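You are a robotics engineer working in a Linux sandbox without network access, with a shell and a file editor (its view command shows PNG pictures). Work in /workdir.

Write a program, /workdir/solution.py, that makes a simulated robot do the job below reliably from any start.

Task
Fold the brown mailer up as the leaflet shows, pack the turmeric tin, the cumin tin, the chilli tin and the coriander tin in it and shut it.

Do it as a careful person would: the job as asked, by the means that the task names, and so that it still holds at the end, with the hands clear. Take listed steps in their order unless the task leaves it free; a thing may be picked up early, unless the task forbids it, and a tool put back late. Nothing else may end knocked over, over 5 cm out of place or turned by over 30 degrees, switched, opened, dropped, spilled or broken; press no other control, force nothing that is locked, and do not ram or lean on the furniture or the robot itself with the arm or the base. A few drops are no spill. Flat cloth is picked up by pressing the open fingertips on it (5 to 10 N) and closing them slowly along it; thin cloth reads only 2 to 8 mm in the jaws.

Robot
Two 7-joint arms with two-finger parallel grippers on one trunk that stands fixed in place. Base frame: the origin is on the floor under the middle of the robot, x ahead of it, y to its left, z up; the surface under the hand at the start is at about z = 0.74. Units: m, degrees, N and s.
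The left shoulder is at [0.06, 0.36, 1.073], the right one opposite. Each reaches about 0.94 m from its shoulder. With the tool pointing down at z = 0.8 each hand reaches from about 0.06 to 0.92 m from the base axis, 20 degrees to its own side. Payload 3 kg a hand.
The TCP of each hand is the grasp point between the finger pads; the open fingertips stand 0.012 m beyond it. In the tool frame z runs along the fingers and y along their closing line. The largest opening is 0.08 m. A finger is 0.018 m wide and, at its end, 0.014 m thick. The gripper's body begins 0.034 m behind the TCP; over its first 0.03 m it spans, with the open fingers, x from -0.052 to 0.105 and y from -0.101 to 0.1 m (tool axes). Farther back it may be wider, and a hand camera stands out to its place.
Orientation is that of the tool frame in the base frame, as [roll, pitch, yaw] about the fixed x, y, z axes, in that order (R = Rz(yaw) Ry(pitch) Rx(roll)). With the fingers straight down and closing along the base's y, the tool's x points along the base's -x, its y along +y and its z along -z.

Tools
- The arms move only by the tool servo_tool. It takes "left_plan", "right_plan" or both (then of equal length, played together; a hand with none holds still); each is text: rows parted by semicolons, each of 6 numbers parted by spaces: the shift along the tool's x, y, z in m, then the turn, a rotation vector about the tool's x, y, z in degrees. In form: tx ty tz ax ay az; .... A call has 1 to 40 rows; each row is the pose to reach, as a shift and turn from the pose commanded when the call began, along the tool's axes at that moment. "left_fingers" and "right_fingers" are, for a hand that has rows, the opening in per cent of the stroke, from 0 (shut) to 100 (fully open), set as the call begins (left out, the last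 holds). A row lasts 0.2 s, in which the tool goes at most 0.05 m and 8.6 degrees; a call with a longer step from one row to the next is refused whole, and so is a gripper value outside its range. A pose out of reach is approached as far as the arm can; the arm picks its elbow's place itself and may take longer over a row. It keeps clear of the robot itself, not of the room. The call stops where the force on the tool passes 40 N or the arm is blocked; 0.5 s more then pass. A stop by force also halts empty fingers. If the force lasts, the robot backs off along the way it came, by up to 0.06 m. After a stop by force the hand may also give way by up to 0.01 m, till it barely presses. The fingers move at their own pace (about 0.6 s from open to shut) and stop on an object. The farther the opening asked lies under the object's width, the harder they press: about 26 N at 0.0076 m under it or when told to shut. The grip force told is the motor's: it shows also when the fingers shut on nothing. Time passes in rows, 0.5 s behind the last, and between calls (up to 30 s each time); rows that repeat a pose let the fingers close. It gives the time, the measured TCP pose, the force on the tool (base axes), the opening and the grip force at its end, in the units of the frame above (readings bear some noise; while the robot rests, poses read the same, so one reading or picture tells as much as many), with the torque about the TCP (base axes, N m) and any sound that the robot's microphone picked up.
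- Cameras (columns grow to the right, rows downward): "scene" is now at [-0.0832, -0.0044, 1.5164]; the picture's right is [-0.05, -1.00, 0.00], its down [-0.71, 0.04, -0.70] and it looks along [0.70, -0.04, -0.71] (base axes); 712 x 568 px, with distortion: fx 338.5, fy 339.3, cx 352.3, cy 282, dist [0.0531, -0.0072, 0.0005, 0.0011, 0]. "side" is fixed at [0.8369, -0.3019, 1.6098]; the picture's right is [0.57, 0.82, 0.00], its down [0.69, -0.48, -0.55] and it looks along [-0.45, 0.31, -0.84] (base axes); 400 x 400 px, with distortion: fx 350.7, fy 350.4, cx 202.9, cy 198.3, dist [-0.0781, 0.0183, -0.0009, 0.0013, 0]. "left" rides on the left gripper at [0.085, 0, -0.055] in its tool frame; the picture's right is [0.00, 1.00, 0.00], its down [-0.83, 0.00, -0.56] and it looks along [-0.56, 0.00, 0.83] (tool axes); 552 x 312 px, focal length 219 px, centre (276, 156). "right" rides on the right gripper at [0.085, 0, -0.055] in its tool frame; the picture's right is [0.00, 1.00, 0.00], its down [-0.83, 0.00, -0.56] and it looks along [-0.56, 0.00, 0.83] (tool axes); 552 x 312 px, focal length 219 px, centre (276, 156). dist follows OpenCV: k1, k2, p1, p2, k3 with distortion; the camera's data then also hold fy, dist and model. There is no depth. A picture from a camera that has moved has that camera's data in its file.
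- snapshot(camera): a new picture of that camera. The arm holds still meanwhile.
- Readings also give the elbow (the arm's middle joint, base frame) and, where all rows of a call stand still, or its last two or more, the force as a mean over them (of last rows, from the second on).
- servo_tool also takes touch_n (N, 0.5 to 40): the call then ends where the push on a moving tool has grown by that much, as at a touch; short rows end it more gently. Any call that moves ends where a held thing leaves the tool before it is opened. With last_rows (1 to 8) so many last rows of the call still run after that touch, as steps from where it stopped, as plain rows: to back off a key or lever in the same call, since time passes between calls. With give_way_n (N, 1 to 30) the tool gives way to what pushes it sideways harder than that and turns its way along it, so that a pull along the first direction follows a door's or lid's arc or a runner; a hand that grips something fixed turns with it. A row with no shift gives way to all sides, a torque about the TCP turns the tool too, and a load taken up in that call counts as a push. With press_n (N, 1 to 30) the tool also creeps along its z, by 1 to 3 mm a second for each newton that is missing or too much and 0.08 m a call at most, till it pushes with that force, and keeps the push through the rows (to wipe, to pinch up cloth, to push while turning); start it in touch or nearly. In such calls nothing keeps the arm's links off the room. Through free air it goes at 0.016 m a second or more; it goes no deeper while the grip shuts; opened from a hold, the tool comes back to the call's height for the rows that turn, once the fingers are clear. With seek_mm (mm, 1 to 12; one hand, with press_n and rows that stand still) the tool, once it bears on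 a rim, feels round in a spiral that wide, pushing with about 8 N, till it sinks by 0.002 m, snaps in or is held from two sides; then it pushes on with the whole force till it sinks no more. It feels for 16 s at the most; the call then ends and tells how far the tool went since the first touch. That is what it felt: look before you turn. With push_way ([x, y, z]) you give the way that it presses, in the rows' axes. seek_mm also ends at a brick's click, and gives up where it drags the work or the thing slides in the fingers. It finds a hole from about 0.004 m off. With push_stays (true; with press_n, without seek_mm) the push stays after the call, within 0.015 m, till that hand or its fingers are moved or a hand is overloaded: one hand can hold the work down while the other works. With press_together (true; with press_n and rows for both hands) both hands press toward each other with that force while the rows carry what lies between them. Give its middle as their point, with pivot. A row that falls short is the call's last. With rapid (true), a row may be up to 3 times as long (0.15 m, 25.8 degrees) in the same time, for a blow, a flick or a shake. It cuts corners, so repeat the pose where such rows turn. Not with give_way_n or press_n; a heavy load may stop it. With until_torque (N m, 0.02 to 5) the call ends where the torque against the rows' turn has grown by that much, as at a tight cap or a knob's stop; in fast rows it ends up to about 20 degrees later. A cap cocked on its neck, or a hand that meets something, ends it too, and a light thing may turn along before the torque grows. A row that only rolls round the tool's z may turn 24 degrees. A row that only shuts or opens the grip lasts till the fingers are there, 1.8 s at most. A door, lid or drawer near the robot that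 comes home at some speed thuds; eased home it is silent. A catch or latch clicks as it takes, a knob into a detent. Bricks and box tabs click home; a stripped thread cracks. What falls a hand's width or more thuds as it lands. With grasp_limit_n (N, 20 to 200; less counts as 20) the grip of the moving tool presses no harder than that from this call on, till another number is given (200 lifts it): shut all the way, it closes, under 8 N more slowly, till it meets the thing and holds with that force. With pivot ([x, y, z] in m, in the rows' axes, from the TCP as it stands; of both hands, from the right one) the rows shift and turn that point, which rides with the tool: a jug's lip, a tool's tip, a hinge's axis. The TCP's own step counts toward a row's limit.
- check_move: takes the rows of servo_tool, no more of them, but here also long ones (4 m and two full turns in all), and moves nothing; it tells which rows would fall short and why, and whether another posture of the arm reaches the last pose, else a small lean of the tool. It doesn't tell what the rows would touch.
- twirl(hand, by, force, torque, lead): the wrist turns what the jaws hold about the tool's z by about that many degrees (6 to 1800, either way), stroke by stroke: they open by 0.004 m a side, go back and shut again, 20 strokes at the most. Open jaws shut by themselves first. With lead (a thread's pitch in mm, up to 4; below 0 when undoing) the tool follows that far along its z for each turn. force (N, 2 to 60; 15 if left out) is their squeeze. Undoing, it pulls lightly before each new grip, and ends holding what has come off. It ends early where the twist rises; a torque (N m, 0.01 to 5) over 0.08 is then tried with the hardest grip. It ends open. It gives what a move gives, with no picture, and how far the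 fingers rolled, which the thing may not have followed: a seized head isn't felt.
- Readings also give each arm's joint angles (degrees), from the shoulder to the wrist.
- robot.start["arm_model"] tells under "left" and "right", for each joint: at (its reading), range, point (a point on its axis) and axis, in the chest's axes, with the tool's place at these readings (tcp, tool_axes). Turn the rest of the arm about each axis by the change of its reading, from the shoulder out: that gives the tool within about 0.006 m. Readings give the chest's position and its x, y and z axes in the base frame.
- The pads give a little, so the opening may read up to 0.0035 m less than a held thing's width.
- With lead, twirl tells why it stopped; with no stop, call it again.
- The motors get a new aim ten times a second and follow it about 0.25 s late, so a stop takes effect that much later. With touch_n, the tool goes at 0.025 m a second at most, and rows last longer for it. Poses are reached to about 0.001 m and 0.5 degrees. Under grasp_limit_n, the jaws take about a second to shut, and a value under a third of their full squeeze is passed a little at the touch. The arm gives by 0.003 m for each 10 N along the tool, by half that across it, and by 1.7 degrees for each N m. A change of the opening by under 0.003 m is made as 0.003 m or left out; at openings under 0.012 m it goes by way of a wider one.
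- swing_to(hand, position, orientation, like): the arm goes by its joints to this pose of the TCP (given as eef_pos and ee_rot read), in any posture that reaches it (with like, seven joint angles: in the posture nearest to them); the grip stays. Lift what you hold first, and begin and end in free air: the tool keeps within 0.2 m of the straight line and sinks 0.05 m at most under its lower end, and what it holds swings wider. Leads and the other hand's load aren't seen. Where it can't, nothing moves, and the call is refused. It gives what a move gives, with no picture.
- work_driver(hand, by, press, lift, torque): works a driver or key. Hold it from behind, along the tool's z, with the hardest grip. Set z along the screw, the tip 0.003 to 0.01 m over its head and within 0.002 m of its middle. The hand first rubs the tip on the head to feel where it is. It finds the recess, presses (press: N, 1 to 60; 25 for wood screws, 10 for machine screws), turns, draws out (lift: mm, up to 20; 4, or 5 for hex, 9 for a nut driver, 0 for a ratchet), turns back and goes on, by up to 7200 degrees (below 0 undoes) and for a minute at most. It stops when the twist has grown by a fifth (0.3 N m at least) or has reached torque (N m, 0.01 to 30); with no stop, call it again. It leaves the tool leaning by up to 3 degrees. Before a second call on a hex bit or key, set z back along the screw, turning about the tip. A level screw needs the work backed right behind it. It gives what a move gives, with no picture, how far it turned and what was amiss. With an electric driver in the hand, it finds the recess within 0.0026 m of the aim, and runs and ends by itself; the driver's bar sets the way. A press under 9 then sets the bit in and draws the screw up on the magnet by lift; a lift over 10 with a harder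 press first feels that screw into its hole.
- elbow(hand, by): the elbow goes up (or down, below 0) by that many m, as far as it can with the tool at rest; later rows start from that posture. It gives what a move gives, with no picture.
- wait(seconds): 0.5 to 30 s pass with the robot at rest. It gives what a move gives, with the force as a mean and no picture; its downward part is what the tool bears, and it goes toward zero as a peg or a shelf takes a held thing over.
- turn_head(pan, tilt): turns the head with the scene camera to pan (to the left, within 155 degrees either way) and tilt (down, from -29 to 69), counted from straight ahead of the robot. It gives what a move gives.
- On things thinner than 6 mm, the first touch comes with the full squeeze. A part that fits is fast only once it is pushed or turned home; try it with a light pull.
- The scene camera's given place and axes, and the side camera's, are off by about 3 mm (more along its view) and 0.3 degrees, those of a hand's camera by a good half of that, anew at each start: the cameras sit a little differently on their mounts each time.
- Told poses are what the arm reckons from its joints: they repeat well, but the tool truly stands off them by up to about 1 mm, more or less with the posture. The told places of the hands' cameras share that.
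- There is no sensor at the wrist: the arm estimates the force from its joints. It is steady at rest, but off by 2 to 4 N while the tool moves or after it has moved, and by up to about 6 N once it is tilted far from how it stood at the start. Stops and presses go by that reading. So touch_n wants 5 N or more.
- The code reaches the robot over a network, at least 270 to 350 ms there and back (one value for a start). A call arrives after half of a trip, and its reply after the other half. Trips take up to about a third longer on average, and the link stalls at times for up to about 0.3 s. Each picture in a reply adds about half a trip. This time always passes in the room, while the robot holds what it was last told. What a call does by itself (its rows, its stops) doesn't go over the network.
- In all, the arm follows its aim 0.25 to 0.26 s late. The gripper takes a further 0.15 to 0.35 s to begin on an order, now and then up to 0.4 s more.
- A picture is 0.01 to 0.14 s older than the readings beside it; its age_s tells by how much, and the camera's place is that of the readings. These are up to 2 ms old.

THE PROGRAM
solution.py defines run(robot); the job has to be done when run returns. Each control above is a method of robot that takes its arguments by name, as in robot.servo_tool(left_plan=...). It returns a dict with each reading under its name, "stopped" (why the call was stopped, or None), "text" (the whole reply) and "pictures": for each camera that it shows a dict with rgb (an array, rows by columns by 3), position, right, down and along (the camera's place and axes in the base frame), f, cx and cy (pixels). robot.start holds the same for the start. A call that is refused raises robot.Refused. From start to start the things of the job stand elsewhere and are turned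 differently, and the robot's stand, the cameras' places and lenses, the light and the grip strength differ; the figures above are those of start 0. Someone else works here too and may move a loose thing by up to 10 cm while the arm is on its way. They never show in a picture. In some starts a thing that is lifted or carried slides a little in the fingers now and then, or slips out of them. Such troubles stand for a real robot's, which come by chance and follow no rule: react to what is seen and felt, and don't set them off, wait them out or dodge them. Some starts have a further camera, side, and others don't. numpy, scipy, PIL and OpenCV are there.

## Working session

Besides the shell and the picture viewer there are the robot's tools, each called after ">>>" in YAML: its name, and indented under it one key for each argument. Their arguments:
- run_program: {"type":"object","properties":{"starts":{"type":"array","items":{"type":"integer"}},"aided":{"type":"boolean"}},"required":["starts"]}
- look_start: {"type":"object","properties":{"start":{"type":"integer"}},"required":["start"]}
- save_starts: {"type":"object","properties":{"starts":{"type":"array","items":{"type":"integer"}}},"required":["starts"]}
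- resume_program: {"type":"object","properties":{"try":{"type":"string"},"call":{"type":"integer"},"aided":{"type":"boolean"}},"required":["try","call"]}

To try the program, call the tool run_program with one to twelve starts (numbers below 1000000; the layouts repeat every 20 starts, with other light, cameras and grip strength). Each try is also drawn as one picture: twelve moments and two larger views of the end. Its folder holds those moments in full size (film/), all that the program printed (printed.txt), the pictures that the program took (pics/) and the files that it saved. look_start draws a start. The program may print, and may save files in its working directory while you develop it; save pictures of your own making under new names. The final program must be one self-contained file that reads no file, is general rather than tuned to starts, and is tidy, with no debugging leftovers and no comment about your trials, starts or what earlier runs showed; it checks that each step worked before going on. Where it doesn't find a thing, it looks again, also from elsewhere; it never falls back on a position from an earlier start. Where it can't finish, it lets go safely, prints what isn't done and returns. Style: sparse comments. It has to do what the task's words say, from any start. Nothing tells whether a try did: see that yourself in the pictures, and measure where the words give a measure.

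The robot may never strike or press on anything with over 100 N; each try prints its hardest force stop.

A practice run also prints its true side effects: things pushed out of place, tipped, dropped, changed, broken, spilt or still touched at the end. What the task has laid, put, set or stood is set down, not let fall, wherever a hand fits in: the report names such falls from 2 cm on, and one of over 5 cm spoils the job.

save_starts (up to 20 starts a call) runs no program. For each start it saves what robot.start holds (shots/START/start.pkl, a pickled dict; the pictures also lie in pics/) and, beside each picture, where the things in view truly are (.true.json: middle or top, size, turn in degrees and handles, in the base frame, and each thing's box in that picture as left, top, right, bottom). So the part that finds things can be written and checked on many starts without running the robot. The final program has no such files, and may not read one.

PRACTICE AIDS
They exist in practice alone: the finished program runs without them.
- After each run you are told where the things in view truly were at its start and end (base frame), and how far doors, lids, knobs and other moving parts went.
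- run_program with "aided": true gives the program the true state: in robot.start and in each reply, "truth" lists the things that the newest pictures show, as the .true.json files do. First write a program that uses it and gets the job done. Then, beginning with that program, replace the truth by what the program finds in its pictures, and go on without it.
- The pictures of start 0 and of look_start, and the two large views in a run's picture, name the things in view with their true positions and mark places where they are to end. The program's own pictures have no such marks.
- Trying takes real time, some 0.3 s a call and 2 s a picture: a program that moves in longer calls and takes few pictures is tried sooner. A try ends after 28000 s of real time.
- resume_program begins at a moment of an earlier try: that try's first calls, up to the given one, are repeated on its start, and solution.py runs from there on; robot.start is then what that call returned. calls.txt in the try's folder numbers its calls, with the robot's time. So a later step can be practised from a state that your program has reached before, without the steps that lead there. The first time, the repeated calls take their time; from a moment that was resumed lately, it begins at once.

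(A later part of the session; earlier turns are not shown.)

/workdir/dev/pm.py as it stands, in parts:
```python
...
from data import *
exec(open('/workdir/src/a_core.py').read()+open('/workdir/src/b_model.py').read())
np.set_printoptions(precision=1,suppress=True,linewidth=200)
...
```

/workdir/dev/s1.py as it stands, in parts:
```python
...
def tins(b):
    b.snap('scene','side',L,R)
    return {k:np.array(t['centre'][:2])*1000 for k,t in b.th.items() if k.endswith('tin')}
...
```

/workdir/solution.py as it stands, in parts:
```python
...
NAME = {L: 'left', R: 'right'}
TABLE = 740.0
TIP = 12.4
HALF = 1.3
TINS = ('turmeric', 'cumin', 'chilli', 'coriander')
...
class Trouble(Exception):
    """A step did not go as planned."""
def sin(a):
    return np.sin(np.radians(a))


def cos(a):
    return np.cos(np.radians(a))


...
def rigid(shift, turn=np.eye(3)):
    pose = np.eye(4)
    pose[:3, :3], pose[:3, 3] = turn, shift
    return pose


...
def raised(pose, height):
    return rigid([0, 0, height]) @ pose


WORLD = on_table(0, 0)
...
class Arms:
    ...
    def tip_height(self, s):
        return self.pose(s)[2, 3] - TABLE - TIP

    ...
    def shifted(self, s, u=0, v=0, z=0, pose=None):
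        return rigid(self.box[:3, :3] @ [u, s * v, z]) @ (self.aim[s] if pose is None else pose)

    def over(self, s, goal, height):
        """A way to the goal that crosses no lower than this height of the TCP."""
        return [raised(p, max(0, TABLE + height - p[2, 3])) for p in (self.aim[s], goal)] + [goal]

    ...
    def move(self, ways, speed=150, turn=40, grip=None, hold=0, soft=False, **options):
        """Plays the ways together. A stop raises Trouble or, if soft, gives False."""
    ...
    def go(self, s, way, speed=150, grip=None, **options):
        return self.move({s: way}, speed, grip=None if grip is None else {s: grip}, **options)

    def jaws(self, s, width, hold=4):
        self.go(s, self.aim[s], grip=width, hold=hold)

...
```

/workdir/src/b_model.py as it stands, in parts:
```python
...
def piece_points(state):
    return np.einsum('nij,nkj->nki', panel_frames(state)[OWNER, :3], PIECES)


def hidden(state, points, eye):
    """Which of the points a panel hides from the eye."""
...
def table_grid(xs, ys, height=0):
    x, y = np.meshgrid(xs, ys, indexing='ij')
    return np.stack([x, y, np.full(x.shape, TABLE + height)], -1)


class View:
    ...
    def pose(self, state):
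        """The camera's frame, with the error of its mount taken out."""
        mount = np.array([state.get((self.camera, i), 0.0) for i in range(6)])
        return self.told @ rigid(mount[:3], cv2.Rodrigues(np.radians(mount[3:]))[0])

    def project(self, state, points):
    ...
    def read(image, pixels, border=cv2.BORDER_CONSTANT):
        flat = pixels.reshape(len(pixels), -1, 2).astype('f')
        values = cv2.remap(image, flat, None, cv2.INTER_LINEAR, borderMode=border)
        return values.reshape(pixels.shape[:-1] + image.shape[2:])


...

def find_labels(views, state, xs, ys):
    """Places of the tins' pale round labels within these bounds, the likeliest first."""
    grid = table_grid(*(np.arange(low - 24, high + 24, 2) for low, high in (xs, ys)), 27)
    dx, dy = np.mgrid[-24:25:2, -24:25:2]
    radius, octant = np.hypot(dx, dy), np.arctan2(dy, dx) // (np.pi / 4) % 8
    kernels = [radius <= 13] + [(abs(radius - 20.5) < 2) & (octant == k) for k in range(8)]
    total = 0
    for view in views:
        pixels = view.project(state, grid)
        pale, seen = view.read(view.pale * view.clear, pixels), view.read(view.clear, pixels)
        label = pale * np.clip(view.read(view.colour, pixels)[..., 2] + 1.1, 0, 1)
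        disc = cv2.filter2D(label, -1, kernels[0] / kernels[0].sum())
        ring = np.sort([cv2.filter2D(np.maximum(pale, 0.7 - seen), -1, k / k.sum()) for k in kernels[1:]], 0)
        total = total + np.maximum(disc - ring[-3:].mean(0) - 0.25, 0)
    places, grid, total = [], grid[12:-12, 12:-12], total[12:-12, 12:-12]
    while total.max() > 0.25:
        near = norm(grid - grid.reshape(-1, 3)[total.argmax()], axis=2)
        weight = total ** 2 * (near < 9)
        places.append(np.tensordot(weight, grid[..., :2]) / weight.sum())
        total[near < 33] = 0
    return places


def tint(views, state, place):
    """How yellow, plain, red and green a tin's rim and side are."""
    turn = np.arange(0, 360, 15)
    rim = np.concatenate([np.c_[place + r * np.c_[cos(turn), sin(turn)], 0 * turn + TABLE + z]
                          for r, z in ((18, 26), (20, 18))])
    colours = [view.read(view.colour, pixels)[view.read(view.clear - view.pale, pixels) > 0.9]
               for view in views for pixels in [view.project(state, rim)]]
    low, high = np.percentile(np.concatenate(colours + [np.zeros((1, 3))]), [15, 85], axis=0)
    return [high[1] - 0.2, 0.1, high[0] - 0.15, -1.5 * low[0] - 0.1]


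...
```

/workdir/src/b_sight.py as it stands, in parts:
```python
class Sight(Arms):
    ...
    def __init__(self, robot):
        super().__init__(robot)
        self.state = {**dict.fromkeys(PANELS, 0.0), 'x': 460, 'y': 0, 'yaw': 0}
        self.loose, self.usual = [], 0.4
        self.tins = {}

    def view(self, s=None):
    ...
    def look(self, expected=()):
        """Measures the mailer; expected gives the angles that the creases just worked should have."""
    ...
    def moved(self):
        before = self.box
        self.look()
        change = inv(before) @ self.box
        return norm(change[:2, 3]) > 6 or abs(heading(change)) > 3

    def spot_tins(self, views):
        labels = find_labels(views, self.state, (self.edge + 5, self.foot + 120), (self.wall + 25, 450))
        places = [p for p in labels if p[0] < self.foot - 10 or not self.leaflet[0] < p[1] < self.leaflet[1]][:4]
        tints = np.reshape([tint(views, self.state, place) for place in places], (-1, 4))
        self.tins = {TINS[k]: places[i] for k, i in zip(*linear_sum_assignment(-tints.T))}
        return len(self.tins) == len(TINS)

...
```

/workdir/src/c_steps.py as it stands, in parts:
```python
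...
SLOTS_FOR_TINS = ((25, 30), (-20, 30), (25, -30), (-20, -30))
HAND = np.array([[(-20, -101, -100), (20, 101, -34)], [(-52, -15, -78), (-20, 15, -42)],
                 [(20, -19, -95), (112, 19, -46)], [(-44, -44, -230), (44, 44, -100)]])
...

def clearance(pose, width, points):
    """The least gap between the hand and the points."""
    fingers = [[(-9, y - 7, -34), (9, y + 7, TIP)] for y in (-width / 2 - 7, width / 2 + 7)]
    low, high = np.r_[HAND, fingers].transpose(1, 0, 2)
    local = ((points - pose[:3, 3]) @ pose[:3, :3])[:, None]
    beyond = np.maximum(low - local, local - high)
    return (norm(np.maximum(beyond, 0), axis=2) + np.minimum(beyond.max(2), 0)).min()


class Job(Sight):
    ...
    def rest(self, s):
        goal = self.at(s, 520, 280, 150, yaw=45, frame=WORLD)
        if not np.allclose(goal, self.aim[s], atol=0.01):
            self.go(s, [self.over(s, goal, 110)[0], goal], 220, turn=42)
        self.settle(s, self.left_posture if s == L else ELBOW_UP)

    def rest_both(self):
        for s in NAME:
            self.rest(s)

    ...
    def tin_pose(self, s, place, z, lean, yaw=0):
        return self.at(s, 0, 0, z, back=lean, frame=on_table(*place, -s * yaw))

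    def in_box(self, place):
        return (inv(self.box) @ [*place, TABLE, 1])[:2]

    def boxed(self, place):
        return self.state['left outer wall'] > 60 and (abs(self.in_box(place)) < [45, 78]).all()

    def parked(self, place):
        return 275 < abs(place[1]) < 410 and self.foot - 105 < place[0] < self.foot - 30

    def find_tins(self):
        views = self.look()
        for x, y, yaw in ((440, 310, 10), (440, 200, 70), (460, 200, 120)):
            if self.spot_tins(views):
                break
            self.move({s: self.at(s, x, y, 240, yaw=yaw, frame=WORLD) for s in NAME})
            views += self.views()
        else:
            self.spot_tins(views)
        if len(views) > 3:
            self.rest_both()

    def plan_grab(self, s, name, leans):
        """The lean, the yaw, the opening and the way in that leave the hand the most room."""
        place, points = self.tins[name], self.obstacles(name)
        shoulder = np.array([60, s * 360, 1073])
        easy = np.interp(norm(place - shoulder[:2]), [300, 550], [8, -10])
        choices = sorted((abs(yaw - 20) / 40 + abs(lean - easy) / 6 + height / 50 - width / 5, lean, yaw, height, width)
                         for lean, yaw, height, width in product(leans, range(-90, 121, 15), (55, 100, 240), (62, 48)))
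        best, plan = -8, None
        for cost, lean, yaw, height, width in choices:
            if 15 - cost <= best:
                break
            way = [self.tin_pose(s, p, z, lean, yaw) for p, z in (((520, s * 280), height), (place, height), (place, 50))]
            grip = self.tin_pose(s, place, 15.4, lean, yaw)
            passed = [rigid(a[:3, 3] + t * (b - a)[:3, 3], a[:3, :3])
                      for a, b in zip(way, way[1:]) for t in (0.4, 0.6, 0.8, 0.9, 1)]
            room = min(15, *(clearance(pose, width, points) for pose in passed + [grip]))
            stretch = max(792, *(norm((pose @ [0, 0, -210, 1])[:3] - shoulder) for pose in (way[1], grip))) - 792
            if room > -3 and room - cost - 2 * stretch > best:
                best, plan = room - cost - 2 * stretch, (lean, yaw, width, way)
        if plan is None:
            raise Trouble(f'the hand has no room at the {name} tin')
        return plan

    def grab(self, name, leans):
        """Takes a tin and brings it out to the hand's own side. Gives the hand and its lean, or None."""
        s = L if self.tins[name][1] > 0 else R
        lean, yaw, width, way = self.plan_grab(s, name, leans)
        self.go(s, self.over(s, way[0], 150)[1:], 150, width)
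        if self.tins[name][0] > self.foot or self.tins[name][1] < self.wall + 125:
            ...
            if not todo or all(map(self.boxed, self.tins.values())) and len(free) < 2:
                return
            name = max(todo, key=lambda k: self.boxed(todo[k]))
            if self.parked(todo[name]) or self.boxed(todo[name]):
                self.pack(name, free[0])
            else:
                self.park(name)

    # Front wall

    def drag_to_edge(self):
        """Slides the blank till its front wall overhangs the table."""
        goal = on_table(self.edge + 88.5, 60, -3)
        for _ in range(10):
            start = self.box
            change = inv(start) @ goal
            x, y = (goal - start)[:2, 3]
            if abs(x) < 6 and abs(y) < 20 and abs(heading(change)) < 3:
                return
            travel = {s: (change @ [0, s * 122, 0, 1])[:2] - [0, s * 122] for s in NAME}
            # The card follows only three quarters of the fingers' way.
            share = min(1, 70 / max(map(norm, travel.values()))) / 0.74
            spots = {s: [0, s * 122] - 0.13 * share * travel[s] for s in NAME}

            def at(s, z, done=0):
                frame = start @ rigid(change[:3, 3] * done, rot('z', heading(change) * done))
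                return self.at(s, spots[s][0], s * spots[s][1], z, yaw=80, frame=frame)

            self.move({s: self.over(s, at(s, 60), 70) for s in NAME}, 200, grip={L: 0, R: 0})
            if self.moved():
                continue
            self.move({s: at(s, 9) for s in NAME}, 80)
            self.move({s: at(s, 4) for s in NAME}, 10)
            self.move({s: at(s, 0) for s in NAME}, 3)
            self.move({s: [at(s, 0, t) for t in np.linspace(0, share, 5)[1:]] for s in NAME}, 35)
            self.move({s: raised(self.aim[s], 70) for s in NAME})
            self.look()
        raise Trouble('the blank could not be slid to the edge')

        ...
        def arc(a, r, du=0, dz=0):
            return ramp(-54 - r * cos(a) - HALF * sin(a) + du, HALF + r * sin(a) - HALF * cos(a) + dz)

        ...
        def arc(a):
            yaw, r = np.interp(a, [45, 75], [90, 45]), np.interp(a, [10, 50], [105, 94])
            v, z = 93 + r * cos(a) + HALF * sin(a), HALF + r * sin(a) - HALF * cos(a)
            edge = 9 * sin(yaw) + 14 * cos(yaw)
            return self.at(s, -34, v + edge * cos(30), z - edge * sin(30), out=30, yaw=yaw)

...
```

View /workdir/pics/a.png

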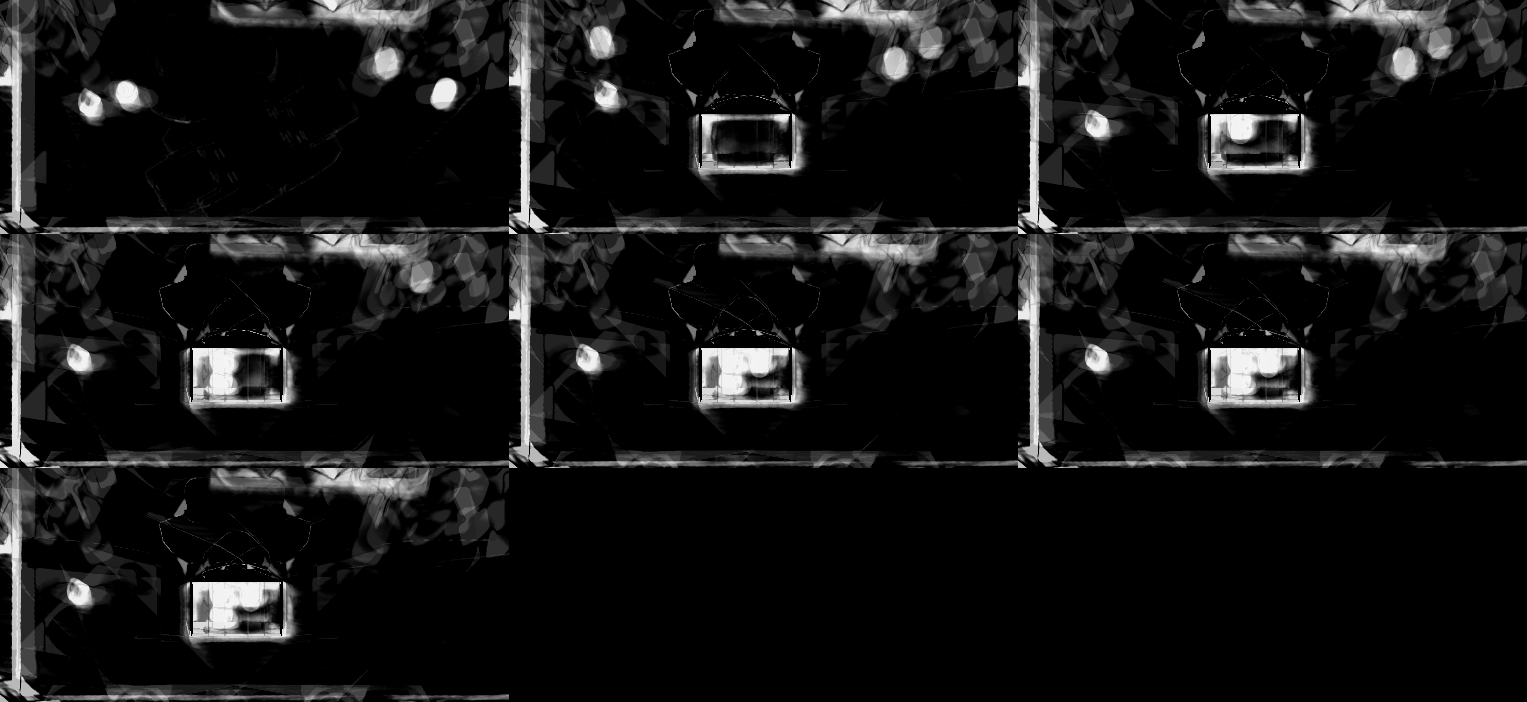

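```bash
cd /workdir
cp src/c_steps.py dev/c_steps_069.py && python3 - <<'E'
import re
p='/workdir/src/b_model.py'; s=open(p).read()
a=s.index('def find_labels'); b=s.index('def tint')
s=s[:a]+'''def roundness(inside, outside, inner, outer):
    """On a 2 mm grid: the mean of one map over a disc, less that of another on the worst part of a ring."""
    dx, dy = np.mgrid[-36:37:2, -36:37:2]
    radius, octant = np.hypot(dx, dy), np.arctan2(dy, dx) // (np.pi / 4) % 8
    disc, arcs = radius <= inner, [(abs(radius - outer) < 2) & (octant == k) for k in range(8)]
    ring = np.sort([cv2.filter2D(outside, -1, arc / arc.sum()) for arc in arcs], 0)
    return cv2.filter2D(inside, -1, disc / disc.sum()) - ring[-3:].mean(0)


def padded_grid(xs, ys, height):
    return table_grid(*(np.arange(low - 24, high + 24, 2) for low, high in (xs, ys)), height)


def peaks(grid, score, least):
    places, grid, score = [], grid[12:-12, 12:-12], score[12:-12, 12:-12].clip(0)
    while score.max() > least:
        near = norm(grid - grid.reshape(-1, 3)[score.argmax()], axis=2)
        weight = score ** 2 * (near < 9)
        places.append(np.tensordot(weight, grid[..., :2]) / weight.sum())
        score[near < 33] = 0
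    return places


def find_labels(views, state, xs, ys):
    """Places of the tins' pale round labels within these bounds, the likeliest first."""
    grid, total = padded_grid(xs, ys, 27), 0
    for view in views:
        pixels = view.project(state, grid)
        pale, seen = view.read(view.pale * view.clear, pixels), view.read(view.clear, pixels)
        label = pale * np.clip(view.read(view.colour, pixels)[..., 2] + 1.1, 0, 1)
        total = total + np.maximum(roundness(label, np.maximum(pale, 0.7 - seen), 13, 20.5) - 0.25, 0)
    return peaks(grid, total, 0.25)


def find_lumps(views, state, xs, ys):
    """Places where something of a tin's size stands out from its ground, whichever way up it lies."""
    grid, odd, seen = padded_grid(xs, ys, 17), 0, 0.5
    for view in views:
        pixels = view.project(state, grid)
        covered = hidden(state, grid.reshape(-1, 3), view.pose(state)[:3, 3]).reshape(grid.shape[:2])
        shown = view.read(view.clear, pixels) * ~covered
        colour = np.uint8(np.clip(view.read(view.colour, pixels) * 80 + 150, 0, 255))
        change = norm(cv2.absdiff(colour, cv2.medianBlur(colour, 41)) * [2, 2, 1], axis=2)
        odd, seen = odd + shown * np.clip(change / 20 - 0.6, 0, 1), seen + shown
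    return peaks(grid, roundness(odd / seen, odd / seen, 17, 33), 0.3)


'''+s[b:]
open(p,'w').write(s)

p='/workdir/src/b_sight.py'; s=open(p).read()
a=s.index('    def spot_tins')
s=s[:a]+'''    def spot_tins(self, views, any_way_up=False):
        bounds = (self.edge + 5, self.foot + 120), (self.wall + 25, 450)
        labels = find_labels(views, self.state, *bounds)
        lumps = find_lumps(views, self.state, *bounds) if any_way_up else []
        lumps = [p for p in lumps if all(norm(p - label) > 33 for label in labels)]
        found = [(p, i >= len(labels)) for i, p in enumerate(labels + lumps)
                 if p[0] < self.foot - 10 or not self.leaflet[0] < p[1] < self.leaflet[1]][:4]
        tints = np.reshape([tint(views, self.state, place) for place, _ in found], (-1, 4))
        found = {TINS[k]: found[i] for k, i in zip(*linear_sum_assignment(-tints.T))}
        self.tins = {name: place for name, (place, _) in found.items()}
        self.fallen = [name for name, (_, fallen) in found.items() if fallen]
        return len(self.tins) == len(TINS)

    def tin_below(self, s, name):
        place, find = self.tins[name], find_lumps if name in self.fallen else find_labels
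        places = find([self.view(s)], self.state, *((c - 26, c + 26) for c in place))
        return next((p for p in places if norm(p - place) < 15), None)

    def obstacles(self, but):
        """Points on the leaflet, what stands behind it, the room's wall, the mailer and all tins but one."""
        t, z = (g.ravel() for g in np.meshgrid(np.arange(-215, 216, 10), np.arange(0, 240, 14)))
        x, y = self.tins[but]
        points = [np.c_[self.foot + 0.4 * z, np.mean(self.leaflet) + t, TABLE + z],
                  np.c_[self.foot + 142 + 0.22 * z, y + t, TABLE + z],
                  np.c_[x + t, self.wall + 0 * t, TABLE + z], piece_points(self.state)[:, 0]]
        turn = np.arange(0, 360, 20)
        for name, place in self.tins.items():
            radius, height = (24, 40) if name in self.fallen else (20, 26)
            if name != but:
                points.append(np.c_[place + radius * np.c_[cos(turn), sin(turn)], 0 * turn + TABLE + height])
        points = np.concatenate(points)
        return points[points[:, 2] > TABLE + 8]
'''
s=s.replace("        self.tins = {}\n","        self.tins, self.fallen = {}, []\n")
open(p,'w').write(s)

p='/workdir/src/c_steps.py'; s=open(p).read()
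s=s.replace('''def clearance(pose, width, points):
    """The least gap between the hand and the points."""
    fingers = [[(-9, y - 7, -34), (9, y + 7, TIP)] for y in (-width / 2 - 7, width / 2 + 7)]
    low, high = np.r_[HAND, fingers].transpose(1, 0, 2)
    local = ((points - pose[:3, 3]) @ pose[:3, :3])[:, None]
    beyond = np.maximum(low - local, local - high)
    return (norm(np.maximum(beyond, 0), axis=2) + np.minimum(beyond.max(2), 0)).min()
''','''def clearance(pose, width, points, loaded=False):
    """The least gap between the points and the hand, with or without a tin in it."""
    fingers = [[(-9, y - 7, -34), (9, y + 7, TIP)] for y in (-width / 2 - 7, width / 2 + 7)]
    low, high = np.r_[HAND, fingers + loaded * [[(-20, -16, 0), (20, 16, 28)]]].transpose(1, 0, 2)
    local = (points - pose[:3, 3]) @ pose[:3, :3]
    local = local[(abs(local[:, :2]) < 130).all(1), None]
    beyond = np.maximum(low - local, local - high)
    return (norm(np.maximum(beyond, 0), axis=2) + np.minimum(beyond.max(2), 0)).min(initial=15)
''')
a=s.index('    def find_tins'); b=s.index('    # Front wall')
s=s[:a]+'''    def find_tins(self):
        views = self.look()
        for x, y, yaw in ((440, 310, 10), (440, 200, 70), (460, 200, 120)):
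            if self.spot_tins(views):
                break
            self.move({s: self.at(s, x, y, 240, yaw=yaw, frame=WORLD) for s in NAME})
            views += self.views()
        else:
            self.spot_tins(views, any_way_up=True)
        if len(views) > 3:
            self.rest_both()

    def plan_grab(self, s, name, leans):
        """The lean, the yaw, the opening and the way in that leave the hand the most room."""
        place, points = self.tins[name], self.obstacles(name)
        shoulder = np.array([60, s * 360, 1073])
        easy = np.interp(norm(place - shoulder[:2]), [300, 550], [8, -10])
        choices = product(leans, range(-90, 121, 15), (55, 100, 240), (70, 60) if name in self.fallen else (62, 48))
        choices = sorted((abs(yaw - 20) / 40 + abs(lean - easy) / 6 + height / 50 - width / 5, lean, yaw, height, width)
                         for lean, yaw, height, width in choices)
        best, plan = -8, None
        for cost, lean, yaw, height, width in choices:
            if 15 - cost <= best:
                break
            way = [self.tin_pose(s, p, z, lean, yaw) for p, z in (((520, s * 280), height), (place, height), (place, 55))]
            grip = self.tin_pose(s, place, 15.4, lean, yaw)
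            passed = [rigid(a[:3, 3] + t * (b - a)[:3, 3], a[:3, :3])
                      for a, b in zip(way, way[1:]) for t in (0.4, 0.6, 0.8, 0.9, 1)]
            room = min(clearance(pose, width, points) for pose in passed + [grip])
            stretch = max(792, *(norm((pose @ [0, 0, -210, 1])[:3] - shoulder) for pose in (way[1], grip))) - 792
            if room > -3 and room - cost - 2 * stretch > best:
                best, plan = room - cost - 2 * stretch, (lean, yaw, width, way)
        if plan is None:
            raise Trouble(f'the hand has no room at the {name} tin')
        return plan

    def grab(self, s, name, leans):
        """Takes hold of a tin. Gives the hand's lean, or None if it has come back empty."""
        lean, yaw, width, way = self.plan_grab(s, name, leans)
        self.go(s, self.over(s, way[0], 150)[1:], 150, width)
        if self.tins[name][0] > self.foot or self.tins[name][1] < self.wall + 125:
            self.go(s, way[1:], 25, touch_n=14)
        else:
            self.go(s, way[1:], 110)
        place = self.tin_below(s, name)
        if place is not None:
            self.go(s, self.tin_pose(s, place, 48 if name in self.fallen else 36, lean, yaw), 40)
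            if self.go(s, self.tin_pose(s, place, 15.4, lean, yaw), 18, soft=True):
                self.jaws(s, 0)
                if 22 < self.width(s) < 44:
                    return lean
                self.jaws(s, width)
        self.go(s, way[::-1], 80)
        return None

    def route(self, s, name, goal):
        """A short, clear and low way for the held tin, to just above the goal."""
        start, points = self.aim[s], self.obstacles(name)
        turns = [start[:2, 3], *product(np.arange(440, self.foot - 50, 60), s * np.arange(200, 381, 60))]
        ways = [[raised(pose, lift) for pose in (start, rigid([*turn, start[2, 3]], start[:3, :3]), goal)]
                + [raised(goal, 7)] for lift in (7, 38, 85, 225) for turn in turns]
        best, chosen = -np.inf, None
        for way in ways:
            rows = self.rows(s, way, 100, 40)
            cost = len(rows) / 5 + (way[0] - start)[2, 3] / 30
            if 15 - cost > best:
                room = sorted(clearance(pose, 39, points, True) for pose in rows)
                worth = (room[0] + np.mean(room[:5])) / 2 + 5 * min(room[0], 0) - cost
                best, chosen = (worth, way) if worth > best else (best, chosen)
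        return chosen

    def bring(self, s, way):
        return self.go(s, way, 100, soft=True) and self.width(s) > 22

    def set_down(self, s, floor):
        """Lowers a tin till it stands on the floor, and lets go of it there only."""
        if self.width(s) > 22:
            self.go(s, raised(self.aim[s], floor + 14.7 - self.tip_height(s)), 10, soft=True, touch_n=8)
        down = self.width(s) > 22 and self.tip_height(s) < floor + 29
        if down:
            self.jaws(s, 45, 3)
        return down

    def park(self, name):
        """Sets a tin in a far corner, clear of the blank and the hands."""
        s = L if self.tins[name][1] > 0 else R
        others = [p for k, p in self.tins.items() if k != name]
        spots = [np.array([self.foot - x, s * y]) for x in (60, 90) for y in range(290, 400, 10)]
        spot = max(spots, key=lambda q: min([norm(q - p) for p in others] + [78]))
        lean = self.grab(s, name, (8, 0, -10, -20))
        if lean is not None:
            self.bring(s, self.route(s, name, self.tin_pose(s, spot, 15.4, lean)))
            self.set_down(s, 0)
            self.go(s, raised(self.aim[s], 35), 80)
        self.rest(s)

    def park_tins(self):
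        for _ in range(12):
            self.find_tins()
            todo = [k for k, p in self.tins.items() if not self.parked(p)]
            if not todo:
                return
            self.park(max(todo, key=lambda k: self.tins[k][0]))
        raise Trouble('the tins could not be moved aside')

    def slide_tin(self, s, name, slot):
        """Draws a tin that has fallen into the box to its place, by the fingertips on its top."""
        def at(place, z):
            return self.at(s, np.clip(place[0], -30, 5), s * np.clip(place[1], -56, 56), z, back=-10)

        place = self.in_box(self.tins[name])
        self.go(s, [at((-25, place[1]), 90), at((-20, place[1]), 62)], 110, 0)
        touched = not self.go(s, [at(place, 46), at(place, 25)], 10, soft=True, touch_n=6)
        z = self.tip_height(s) - 1.5
        return touched and self.go(s, [at(place, z), at(slot, z)], 20, soft=True)

    def pack(self, name, slot):
        def at(u, z):
            return self.at(s, u, s * slot[1], z, back=-10)

        s = L if self.tins[name][1] > 0 else R
        outside = self.at(s, -25, 215, 82, back=-10)
        # The upright lid keeps the hand from the rear row, so those tins are pushed there.
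        u = min(5, slot[0])
        if self.boxed(self.tins[name]):
            self.go(s, outside)
            placed = self.slide_tin(s, name, (u, slot[1]))
        elif self.grab(s, name, (-10,)) is None:
            return
        else:
            placed = self.bring(s, self.route(s, name, raised(outside, -66.6))) and not self.moved()
            placed = placed and self.bring(s, [outside, at(-22, 82), at(min(u, -15), 52), at(u, 45)])
            placed = placed and self.set_down(s, 2 * HALF)
        if placed and u < slot[0]:
            self.go(s, [at(u, 46), at(-28, 46)], 40)
            self.jaws(s, 0)
            if self.go(s, at(-28, 19), 18, soft=True, touch_n=10):
                self.go(s, at(-4, 19), 25, soft=True)
        if (abs(self.in_box(self.aim[s][:2, 3])) < [75, 150]).all():
            self.go(s, [raised(self.aim[s], 15), self.shifted(s, -10, 0, 82 - self.tip_height(s)), outside], 110)
        if not placed:
            self.set_down(s, 0)

    def pack_tins(self):
        for _ in range(16):
            self.rest_both()
            self.find_tins()
            todo, free = dict(self.tins), list(SLOTS_FOR_TINS)
            for slot in SLOTS_FOR_TINS:
                there = [k for k, p in todo.items() if norm(self.in_box(p) - slot) < 11]
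                if there and (25, slot[1]) not in set(free) - {slot}:
                    del todo[there[0]]
                    free.remove(slot)
            if all(map(self.stowed, self.tins.values())):
                return
            name = max(todo, key=lambda k: (self.boxed(todo[k]), k not in self.fallen, -abs(todo[k][1])))
            slot = max(free, key=lambda q: q[1] * self.in_box(todo[name])[1])
            if self.parked(todo[name]) or self.boxed(todo[name]):
                self.pack(name, slot)
            else:
                self.park(name)

'''+s[b:]
s=s.replace('''    def parked(self, place):''','''    def stowed(self, place):
        """Whether a tin is in the box and leaves room for the wings and the tuck flap."""
        return self.boxed(place) and self.in_box(place)[0] > -27 and abs(self.in_box(place)[1]) < 52

    def parked(self, place):''')
s=s.replace('''            spots = {s: [0, s * 122] - 0.13 * share * travel[s] for s in NAME}''','''            spots = {s: [15, s * 122] - 0.13 * share * travel[s] for s in NAME}''')
s=s.replace('''z, yaw=80, frame=frame)''','''z, back=8, yaw=80, tip=(0, 14), frame=frame)''')
s=s.replace('''np.linspace(0, share, 5)[1:]] for s in NAME}, 35)''','''np.linspace(0, share, 5)[1:]] for s in NAME}, 35, soft=True)''')
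open(p,'w').write(s)
E
grep -n "def at\|back=8" runs/073_start6/solution.py | tail -5; tail -30 runs/073_start6/solution.py; cat runs/073_start6/log.txt | tail -22 | cut -c1-200; cat dev/kin.py
```

```text
1138:        def at(z):
1165:        def at(a, offset, reach):
1194:        def at(z, v=97):
1406:            def at(z,t=0): return rigid([dx*t,dy*t,0])@j.at(R,u,v,z,**{'yaw':80,**lean})
1413:            trial('lean',0,v=126+i,back=8,tip=(0,14))
_spot = Sight.spot_tins
def spot_tins(self, views):
    r = _spot(self, views); e = {k[:3]: round(norm(p - TRUE_TINS[k][:2])) for k, p in self.tins.items() if k in TRUE_TINS and norm(p - TRUE_TINS[k][:2]) > 3}
    if e or not r: log(f'<{DEV["n"]} tins', len(self.tins), e, '>')
    return r
Sight.spot_tins = spot_tins
_work = Job.work
def work(self):
    note(self.reply)
    try: _work(self)
    except Trouble as t: log('TROUBLE', t); raise
    finally: finish(self)
Job.work = work
def run(robot):
    j=resume(robot,b'gASVYgoAAAAAAAB9lCiMA2FpbZR9lChLAYwWbnVtcHkuX2NvcmUubXVsdGlhcnJheZSMDF9yZWNvbnN0cnVjdJSTlIwFbnVtcHmUjAduZGFycmF5lJOUSwCFlEMBYpSHlFKUKEsBSwRLBIaUaAaMBWR0eXBllJOUjAJmOJSJiIeUUpQoSwOMATyUTk5OSv////9K/////0sAdJRiiUOAzDt/Zp6g5r/NO39mnqDmP9WOA76g9Zg8AAAAAABAgEDNO39mnqDmP8w7f2aeoOY/144DvqD1mLwAAAAAAIBxQAdcFDMmpqG8AAAAAAAAAAAAAAAAAADwvzMzMzMzM4xAAAAAAAAAAAAAAAAAAAAAAAAAAAAAAAAAAAAAAAAA8D+UdJRiSv////9oBWgISwCFlGgKh5RSlChLAUsESwSGlGgSiUOAzDt/Zp6g5r/NO39mnqDmv9WOA76g9Zg8AAAAAABAgEDNO39mnqDmv8w7f2aeoOY/144DvqD1mDwAAAAAAIBxwAdcFDMmpqG8AAAAAAAAAAAAAAAAAADwvzMzMzMzM4xAAAAAAAAAAAAAAAAAAAAAAAAAAAAAAAAAAAAAAAAA8D+UdJRidYwDYm94lGgFaAhLAIWUaAqHlFKUKEsBSwRLBIaUaBKJQ4CqnBIQQZLtP+TQ2gQHddg/AAAAAAAAAADVTkLfPMJ3QOTQ2gQHddi/qpwSEEGS7T8AAAAAAAAAgICHWJ4mCFPAAAAAAAAAAIAAAAAAAAAAAAAAAAAAAPA/AAAAAAAgh0AAAAAAAAAAAAAAAAAAAAAAAAAAAAAAAAAAAAAAAADwP5R0lGKMBmNsaWNrc5RLAIwFc3RhdGWUfZQojARiYXNllEcAAAAAAAAAAIwKZnJvbnQgd2FsbJRHAAAAAAAAAACMCWJhY2sgd2FsbJRHAAAAAAAAAACMA2xpZJRHAAAAAAAAAACMCXR1Y2sgZmxhcJRHAAAAAAAAAACMDmxlZnQgZnJvbnQgZWFylEcAAAAAAAAAAIwNbGVmdCBiYWNrIGVhcpRHAAAAAAAAAACMD2xlZnQgb3V0ZXIgd2FsbJRHAAAAAAAAAACMDWxlZnQgd2FsbCB0b3CURwAAAAAAAAAAjA9sZWZ0IGlubmVyIHdhbGyURwAAAAAAAAAAjA1sZWZ0IGxpZCB3aW5nlEcAAAAAAAAAAIwPcmlnaHQgZnJvbnQgZWFylEcAAAAAAAAAAIwOcmlnaHQgYmFjayBlYXKURwAAAAAAAAAAjBByaWdodCBvdXRlciB3YWxslEcAAAAAAAAAAIwOcmlnaHQgd2FsbCB0b3CURwAAAAAAAAAAjBByaWdodCBpbm5lciB3YWxslEcAAAAAAAAAAIwOcmlnaHQgbGlkIHdpbmeURwAAAAAAAAAAjAF4lGgDjAZzY2Fs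YXKUk5RoEkMI1U5C3zzCd0CUhpRSlIwBeZRoOmgSQwiAh1ieJghTwJSGlFKUjAN5YXeUaDpoEkMI6TOm6Wp3NsCUhpRSlIwFc2NlbmWUSwCGlGg6aBJDCOROaN4lJglAlIaUUpSMBGxlZnSUSwCGlGg6aBJDCGBjUe7LnOA/lIaUUpSMBXJpZ2h0lEsAhpRoOmgSQwja9VUTheUHQJSGlFKUaEZLAYaUaDpoEkMIw8Y6MguD8r+UhpRSlGhLSwGGlGg6aBJDCE1UDCB/0d0/lIaUUpRoUEsBhpRoOmgSQwjeBF8UNlQBwJSGlFKUaEZLAoaUaDpoEkMI5q1X8wsKBECUhpRSlGhLSwKGlGg6aBJDCHQ9sTjxHP2/lIaUUpRoUEsChpRoOmgSQwjhPMQgiwjYv5SGlFKUaEZLA4aUaDpoEkMIqcjbr6rdtL+UhpRSlGhLSwOGlGg6aBJDCOU3O/OlNIe/lIaUUpRoUEsDhpRoOmgSQwieL8aoIxyWv5SGlFKUaEZLBIaUaDpoEkMIFj3+XGeO1T+UhpRSlGhLSwSGlGg6aBJDCLXKHaR05MK/lIaUUpRoUEsEhpRoOmgSQwjDw3UCVrOav5SGlFKUaEZLBYaUaDpoEkMI1pdLD+Qi1z+UhpRSlGhLSwWGlGg6aBJDCAkvFhIzgss/lIaUUpRoUEsFhpRoOmgSQwg2FcxxPl7UP5SGlFKUdYwFbG9vc2WUXZSMBXVzdWFslGg6aBJDCO7yd8JKx9w/lIaUUpSMBHRpbnOUfZQojAh0dXJtZXJpY5RoBWgISwCFlGgKh5RSlChLAUsChZRoEolDEKBepc1dI4NA4CSORPIGd0CUdJRijAVjdW1pbpRoBWgISwCFlGgKh5RSlChLAUsChZRoEolDEJHN7/duKYNA2BVFkOYVckCUdJRijAZjaGlsbGmUaAVoCEsAhZRoCoeUUpQoSwFLAoWUaBKJQxCRpx7FYyCDQE8Gn/XZgnbAlHSUYowJY29yaWFuZGVylGgFaAhLAIWUaAqHlFKUKEsBSwKFlGgSiUMQ7VmitOawg0Ak1E3B1IRxwJR0lGJ1jAVncmFzcJROjAZsb2NrZWSUXZSMDGxlZnRfcG9zdHVyZZRoBWgISwCFlGgKh5RSlChLAUsHhZRoEolDOAAAAAAAAFHAAAAAAAAAOUAAAAAAAMBSQAAAAAAAoGFAAAAAAAAAQ8AAAAAAAABEQAAAAAAAACDAlHSUYowEZWRnZZRoOmgPjAJpOJSJiIeUUpQoSwNoE05OTkr/////Sv////9LAHSUYkMI8AAAAAAAAACUhpRSlIwEZm9vdJRoOmjCQwigAgAAAAAAAJSGlFKUjAdsZWFmbGV0lGg6aBJDCAAAAAAA4G7AlIaUUpRoOmgSQwgAAAAAAOBmQJSGlFKUhpSMBHdhbGyUaDpowkMIuP3///////+UhpRSlHV9lCiMBWZyb250lEcAAAAAAAAAAIwEYmFja5RHgAAAAAAAAABoKkeAAAAAAAAAAIwEdHVja5RHgAAAAAAAAACMA2xmZZRHgAAAAAAAAACMA2xiZZRHAAAAAAAAAACMA2xvd5RHgAAAAAAAAACMA2x3dJRHAAAAAAAAAACMA2xpd5RHAAAAAAAAAACMA2xsd5RHAAAAAAAAAACMA3JmZZRHgAAAAAAAAACMA3JiZZRHAAAAAAAAAACMA3Jvd5RHgAAAAAAAAACMA3J3dJRHAAAAAAAAAACMA3Jpd5RHAAAAAAAAAACMA3Jsd5RHAAAAAAAAAAB1fZQojAh0dXJtZXJpY5RoBWgISwCFlGgKh5RSlChLAUsDhZRoEolDGAAAAAAAMINAAAAAAAAgd0AAAAAAAIiHQJR0lGKMBWN1bWlulGgFaAhLAIWUaAqHlFKUKEsBSwOFlGgSiUMYAAAAAAA4g0AAAAAAABByQAAAAAAAiIdAlHSUYowGY2hpbGxplGgFaAhLAIWUaAqHlFKUKEsBSwOFlGgSiUMYAAAAAAAwg0AAAAAAAKB2wAAAAAAAiIdAlHSUYowJY29yaWFuZGVylGgFaAhLAIWUaAqHlFKUKEsBSwOFlGgSiUMYAAAAAADAg0AAAAAAAJBxwAAAAAAAiIdAlHSUYnWHlC4=',75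)
    try:
        res={}
        def trial(tag,z,u=0,v=122,dx=-18,dy=45,**lean):
            def at(z,t=0): return rigid([dx*t,dy*t,0])@j.at(R,u,v,z,**{'yaw':80,**lean})
            j.go(R,j.over(R,at(9),25),120,0); j.go(R,at(4),10); j.go(R,at(z),3)
            res.setdefault(tag,[]).append(int(j.go(R,[at(z,1),at(z,0)],35,soft=True)))
            j.go(R,raised(j.aim[R],12)); j.box=true_box(j)
        j.snapshot('scene')
        for i in range(9):
            trial('flat',0,v=126+i)
            trial('lean',0,v=126+i,back=8,tip=(0,14))
            trial('out',0,v=126+i,out=-6,tip=(-9,0))
        log(res)
    except Trouble as t: log('TROUBLE',t)
    finish(j)
{'flat': [1, 1, 1, 1, 1, 1, 1, 1, 1], 'lean': [1, 1, 1, 1, 1, 1, 1, 1, 1], 'out': [1, 1, 1, 1, 1, 1, 1, 1, 1]}
END [385.  -59.7 -26.9] front=0 back=-0 lid=0 tuck=-0 lfe=-0 lbe=0 low=0 lwt=0 liw=0 llw=0 rfe=0 rbe=0 row=-0 rwt=0 riw=-0 rlw=0 {'tur': [10, 487, 13], 'cum': [47, 415, 13], 'chi': [341, -166, 13], 'c
import numpy as np,pickle
from scipy.spatial.transform import Rotation as Rot
exec(open('/workdir/dev/lib0.py').read().replace("LOG=open('log.txt','w')","import sys; LOG=sys.stdout"))
AM=pickle.load(open('/workdir/shots/7/start.pkl','rb'))['arm_model']
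def screw(ax,p,deg):
    M=Rot.from_rotvec(np.radians(deg)*ax).as_matrix(); return T(p-M@p,M)
class Arm:
    def __init__(a,s):
        m=AM[NAME[s]]; a.s=s; a.q0=np.array(m['at']); a.rng=np.array(m['range'])
        a.ax=np.array(m['axis']); a.ax/=np.linalg.norm(a.ax,axis=1)[:,None]
        a.p=np.array(m['point'])*1000+[0,0,1073]
        a.tool=T(np.array(m['tcp'])*1000+[0,0,1073],Rot.from_matrix(np.array(m['tool_axes']).T).as_matrix())
        p,ax=a.p,a.ax.copy(); S=[]; ax[4]*=-s
        def cap(l,n,A,B,r):
            for t in np.linspace(0,1,max(2,int(np.linalg.norm(B-A)/20)+1)): S.append((l,n,A+(B-A)*t,r))
        b=-s*ax[5]*np.sign(ax[5][1])
        cap(2,'upper',p[1],p[2],58); cap(3,'elbow',p[3]-ax[3]*50,p[3]+ax[3]*50,58)
        cap(4,'fore',p[4]-ax[4]*384,p[4]-ax[4]*210,56)
        cap(4,'fore2',p[4]-ax[4]*200+b*40,p[4]-ax[4]*60+b*85,36)
        cap(4,'bulge',p[4]+b*40,p[4]+b*85,46)
        cap(5,'l6',p[4]-b*5,p[6]+[0,0,107],46)
        cap(5,'l6top',p[6]+[0,0,150],p[6]+[0,0,80],44)
        cap(6,'l7',p[6]+[0,0,80],p[6]+[0,0,40],44)
        W=lambda *x:(a.tool@[*x,1])[:3]
        cap(6,'knob',W(0,-s*0,-135),W(0,-70,-135),22)
        for z in(-54,-80): cap(6,'body',W(0,-81,z),W(0,81,z),21)
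        cap(6,'box',W(-38,0,-56),W(-38,0,-66),17); cap(6,'cam',W(93,0,-65),W(93,0,-65),19); cap(6,'brk',W(30,0,-92),W(80,0,-72),7)
        a.S=S; a.l=np.array([x[0] for x in S]); a.c=np.array([[*x[2],1] for x in S]); a.r=np.array([x[3] for x in S])
    def fk(a,q):
        M=np.eye(4); Ms=[]; J=[]
        for i in range(7):
            J.append((M[:3,:3]@a.ax[i],(M@[*a.p[i],1])[:3]))
            M=M@screw(a.ax[i],a.p[i],q[i]-a.q0[i]); Ms.append(M)
        E=M@a.tool
        return E,np.array(Ms),np.array([[*np.cross(w,E[:3,3]-p)/1000,*w] for w,p in J]).T
    def spheres(a,q):
        return np.einsum('nij,nj->ni',a.fk(q)[1][a.l],a.c)[:,:3]
    def ik(a,q,B,null=None):
        q=np.array(q,float)
        for _ in range(200):
            E,_,J=a.fk(q); e=np.r_[(B-E)[:3,3]/1000,Rot.from_matrix(B[:3,:3]@E[:3,:3].T).as_rotvec()]
            Jp=J.T@inv(J@J.T+1e-5*np.eye(6)); d=Jp@e
            if null is not None: d+=(np.eye(7)-Jp@J)@np.radians(null-q)*.2
            q+=np.degrees(d*min(1,.1/max(abs(d).max(),1e-9)))
            if abs(d).max()<3e-4: break
        return q
ARM={s:Arm(s) for s in(L,R)}
def clear(ql,qr):
    A,B=ARM[L],ARM[R]; d=np.linalg.norm(A.spheres(ql)[:,None]-B.spheres(qr)[None],axis=2)-A.r[:,None]-B.r[None]
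    i,j=np.unravel_index(d.argmin(),d.shape); return round(d.min()),A.S[i][1],B.S[j][1]
if __name__=='__main__':
    for tag,ql,qr in [('blk',[17.3,30.8,11.9,128.3,0.4,34.9,-154.7],[18.4,-3.7,17.1,149.4,-26.9,22.2,60.6]),
      ('blk',[16.3,28.6,14.1,133.5,0.1,31.5,-152.4],[-65.1,-38.4,131.8,140.3,56.3,14.6,22.0]),
      ('touch',[22.7,9.2,13.8,139.7,-2.4,31.2,-51.3],[-2.4,14.9,40.6,136.0,-16.4,33.3,-39.1]),
      ('ok',[28.4,5.9,5.2,143.7,-1.3,30.4,34.6],[-25.9,9.4,57.1,144.2,-16.4,32.0,45.0]),
      ('ok',[14.0,7.9,22.1,144.5,29.8,21.1,-81.4],[-10.2,19.5,49.9,133.4,-25.6,36.0,-30.9]),
      ('blk?',[5.7,8.8,30.1,143.8,63.2,22.5,-113.5],[-9.6,20.1,50.0,132.3,-26.3,38.1,-29.8]),
      ('touch',[13.3,7.9,22.9,144.4,29.0,21.1,-80.5],[-6.3,17.1,45.3,139.3,1.8,18.9,-55.0])]:
        print(tag,clear(ql,qr),ARM[L].fk(ql)[0][:3,3],ARM[R].fk(qr)[0][:3,3])
    print(ARM[L].ax,ARM[L].rng)
def stand(s,q):
    A=ARM[s]; c=A.spheres(q); k=A.l>=3
    d=np.linalg.norm(np.maximum(0,np.c_[c[k,0]-155,c[k,2]-740]),axis=1)-A.r[k]
    return round(d.min())
def table(s,q):
    A=ARM[s]; c=A.spheres(q); d=c[:,2]-740-A.r; i=d.argmin(); return round(d[i]),A.S[i][1]
def wall(q): return round((ARM[R].spheres(q)[:,1]-ARM[R].r).min()+530)
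def margin(s,q):
    d=np.minimum(q-ARM[s].rng[:,0],ARM[s].rng[:,1]-q); return round(d.min()),int(d.argmin())+1
class Fake:
    def __init__(f,null=0):
        f.q={s:ARM[s].q0.copy() for s in(L,R)}; f.c={s:ARM[s].fk(f.q[s])[0] for s in(L,R)}; f.start=f.out(); f.worst=[]
    def out(f):
        o=dict(time=0,stopped=None,text='',pictures={})
        for s in(L,R):
            n=NAME[s]; o.update({n+'_eef_pos':f.c[s][:3,3]/1000,n+'_ee_rot':Rot.from_matrix(f.c[s][:3,:3]).as_euler('xyz',degrees=True),n+'_width':0,n+'_force':np.zeros(3),n+'_joint angles':f.q[s].round(1)})
        return o
    def servo_tool(f,**a):
        P={s:[np.array(r.split(),float) for r in a[NAME[s]+'_plan'].split(';')] for s in(L,R) if NAME[s]+'_plan' in a}; c0=dict(f.c)
        for i in range(len(list(P.values())[0])):
            for s in P:
                f.c[s]=c0[s]@T(P[s][i][:3]*1000,Rot.from_rotvec(P[s][i][3:],degrees=True).as_matrix()); f.q[s]=ARM[s].ik(f.q[s],f.c[s])
            f.worst.append((clear(f.q[L],f.q[R]),min(stand(s,f.q[s]) for s in P),min(margin(s,f.q[s])+(NAME[s][0],) for s in P),min(table(s,f.q[s]) for s in P),wall(f.q[R]),min((round(f.q[s][3]-np.linalg.norm((ARM[s].fk(f.q[s])[0]-f.c[s])[:3,3])),NAME[s][0]) for s in P),min((round(abs(f.q[s][5])),NAME[s][0]) for s in P)))
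        return f.out()
    def swing_to(f,hand,position,orientation,like=None):
        s=L if hand=='left' else R; f.c[s]=T(np.array(position)*1000,Rot.from_euler('xyz',orientation,degrees=True).as_matrix())
        f.q[s]=ARM[s].ik(like,f.c[s],np.array(like,float)); return f.out()
    def wait(f,seconds): return f.out()
    def report(f):
        w=f.worst; f.worst=[]
        return ('arms',min(x[0] for x in w),'stand',min(x[1] for x in w),'joint',min(x[2] for x in w),'table',min(x[3] for x in w),'wall',min(x[4] for x in w),'j4',min(x[5] for x in w),'j6',min(x[6] for x in w)) if w else ''
def dry(verbose=True):
    f=Fake(); b=Bot(f); b.ang=lambda *a:None; b.snap=lambda *a:None
    b.rep=lambda tag,hs:print(tag,*f.report()) if tag and verbose else None
    return f,b
def family(s,B,q=None):
    A=ARM[s]; E=A.fk(A.q0)[0]; q=A.q0
    mid=join(s,np.r_[560,s*100,950,0,0,split(s,B)[5]/2])
    for X,Y in((E,mid),(mid,B)):
        p,r=split(s,X),split(s,Y)
        for t in np.linspace(0,1,8): q=A.ik(q,join(s,p+(r-p)*t))
    out=[q]
    for sg in(1,-1):
        x=q; prev=None
        for _ in range(14):
            n=np.linalg.svd(A.fk(x)[2])[2][-1]
            if prev is None: n*=sg*np.sign(n[0]-n[2]+1e-9)
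            elif n@prev<0: n=-n
            prev=n; x=A.ik(x+n*14,B)
            out=out+[x] if sg>0 else [x]+out
    return out
def elbow(s,q): return (ARM[s].fk(q)[1][2]@[*ARM[s].p[3],1])[:3]
def track(s,q,path,step=True):
    Q=[]; A=ARM[s]; P=[path[0]]
    for X,Y in zip(path,path[1:]):
        p,r=split(s,X),split(s,Y); n=max(1,int(max(gap(X,Y)[0]/25,gap(X,Y)[1]/8))); P+=[join(s,p+(r-p)*(i+1)/n) for i in range(n)]
    for B in P: q=A.ik(q,B); Q.append(q)
    return np.array(Q)
def sph(s,Q): return np.array([ARM[s].spheres(q) for q in Q])
def cl2(s,SA,SB):
    A,B=ARM[s],ARM[-s]; d=np.linalg.norm(SA[:,:,None]-SB[:,None],axis=3)-A.r[None,:,None]-B.r[None,None]
    k,i,j=np.unravel_index(d.argmin(),d.shape); return round(d.min()),A.S[i][1],B.S[j][1]
def good(s,Q):
    return min(margin(s,q)[0] for q in Q), min(table(s,q)[0] for q in Q), round(np.abs(np.diff(Q,axis=0)).max()) if len(Q)>1 else 0
```

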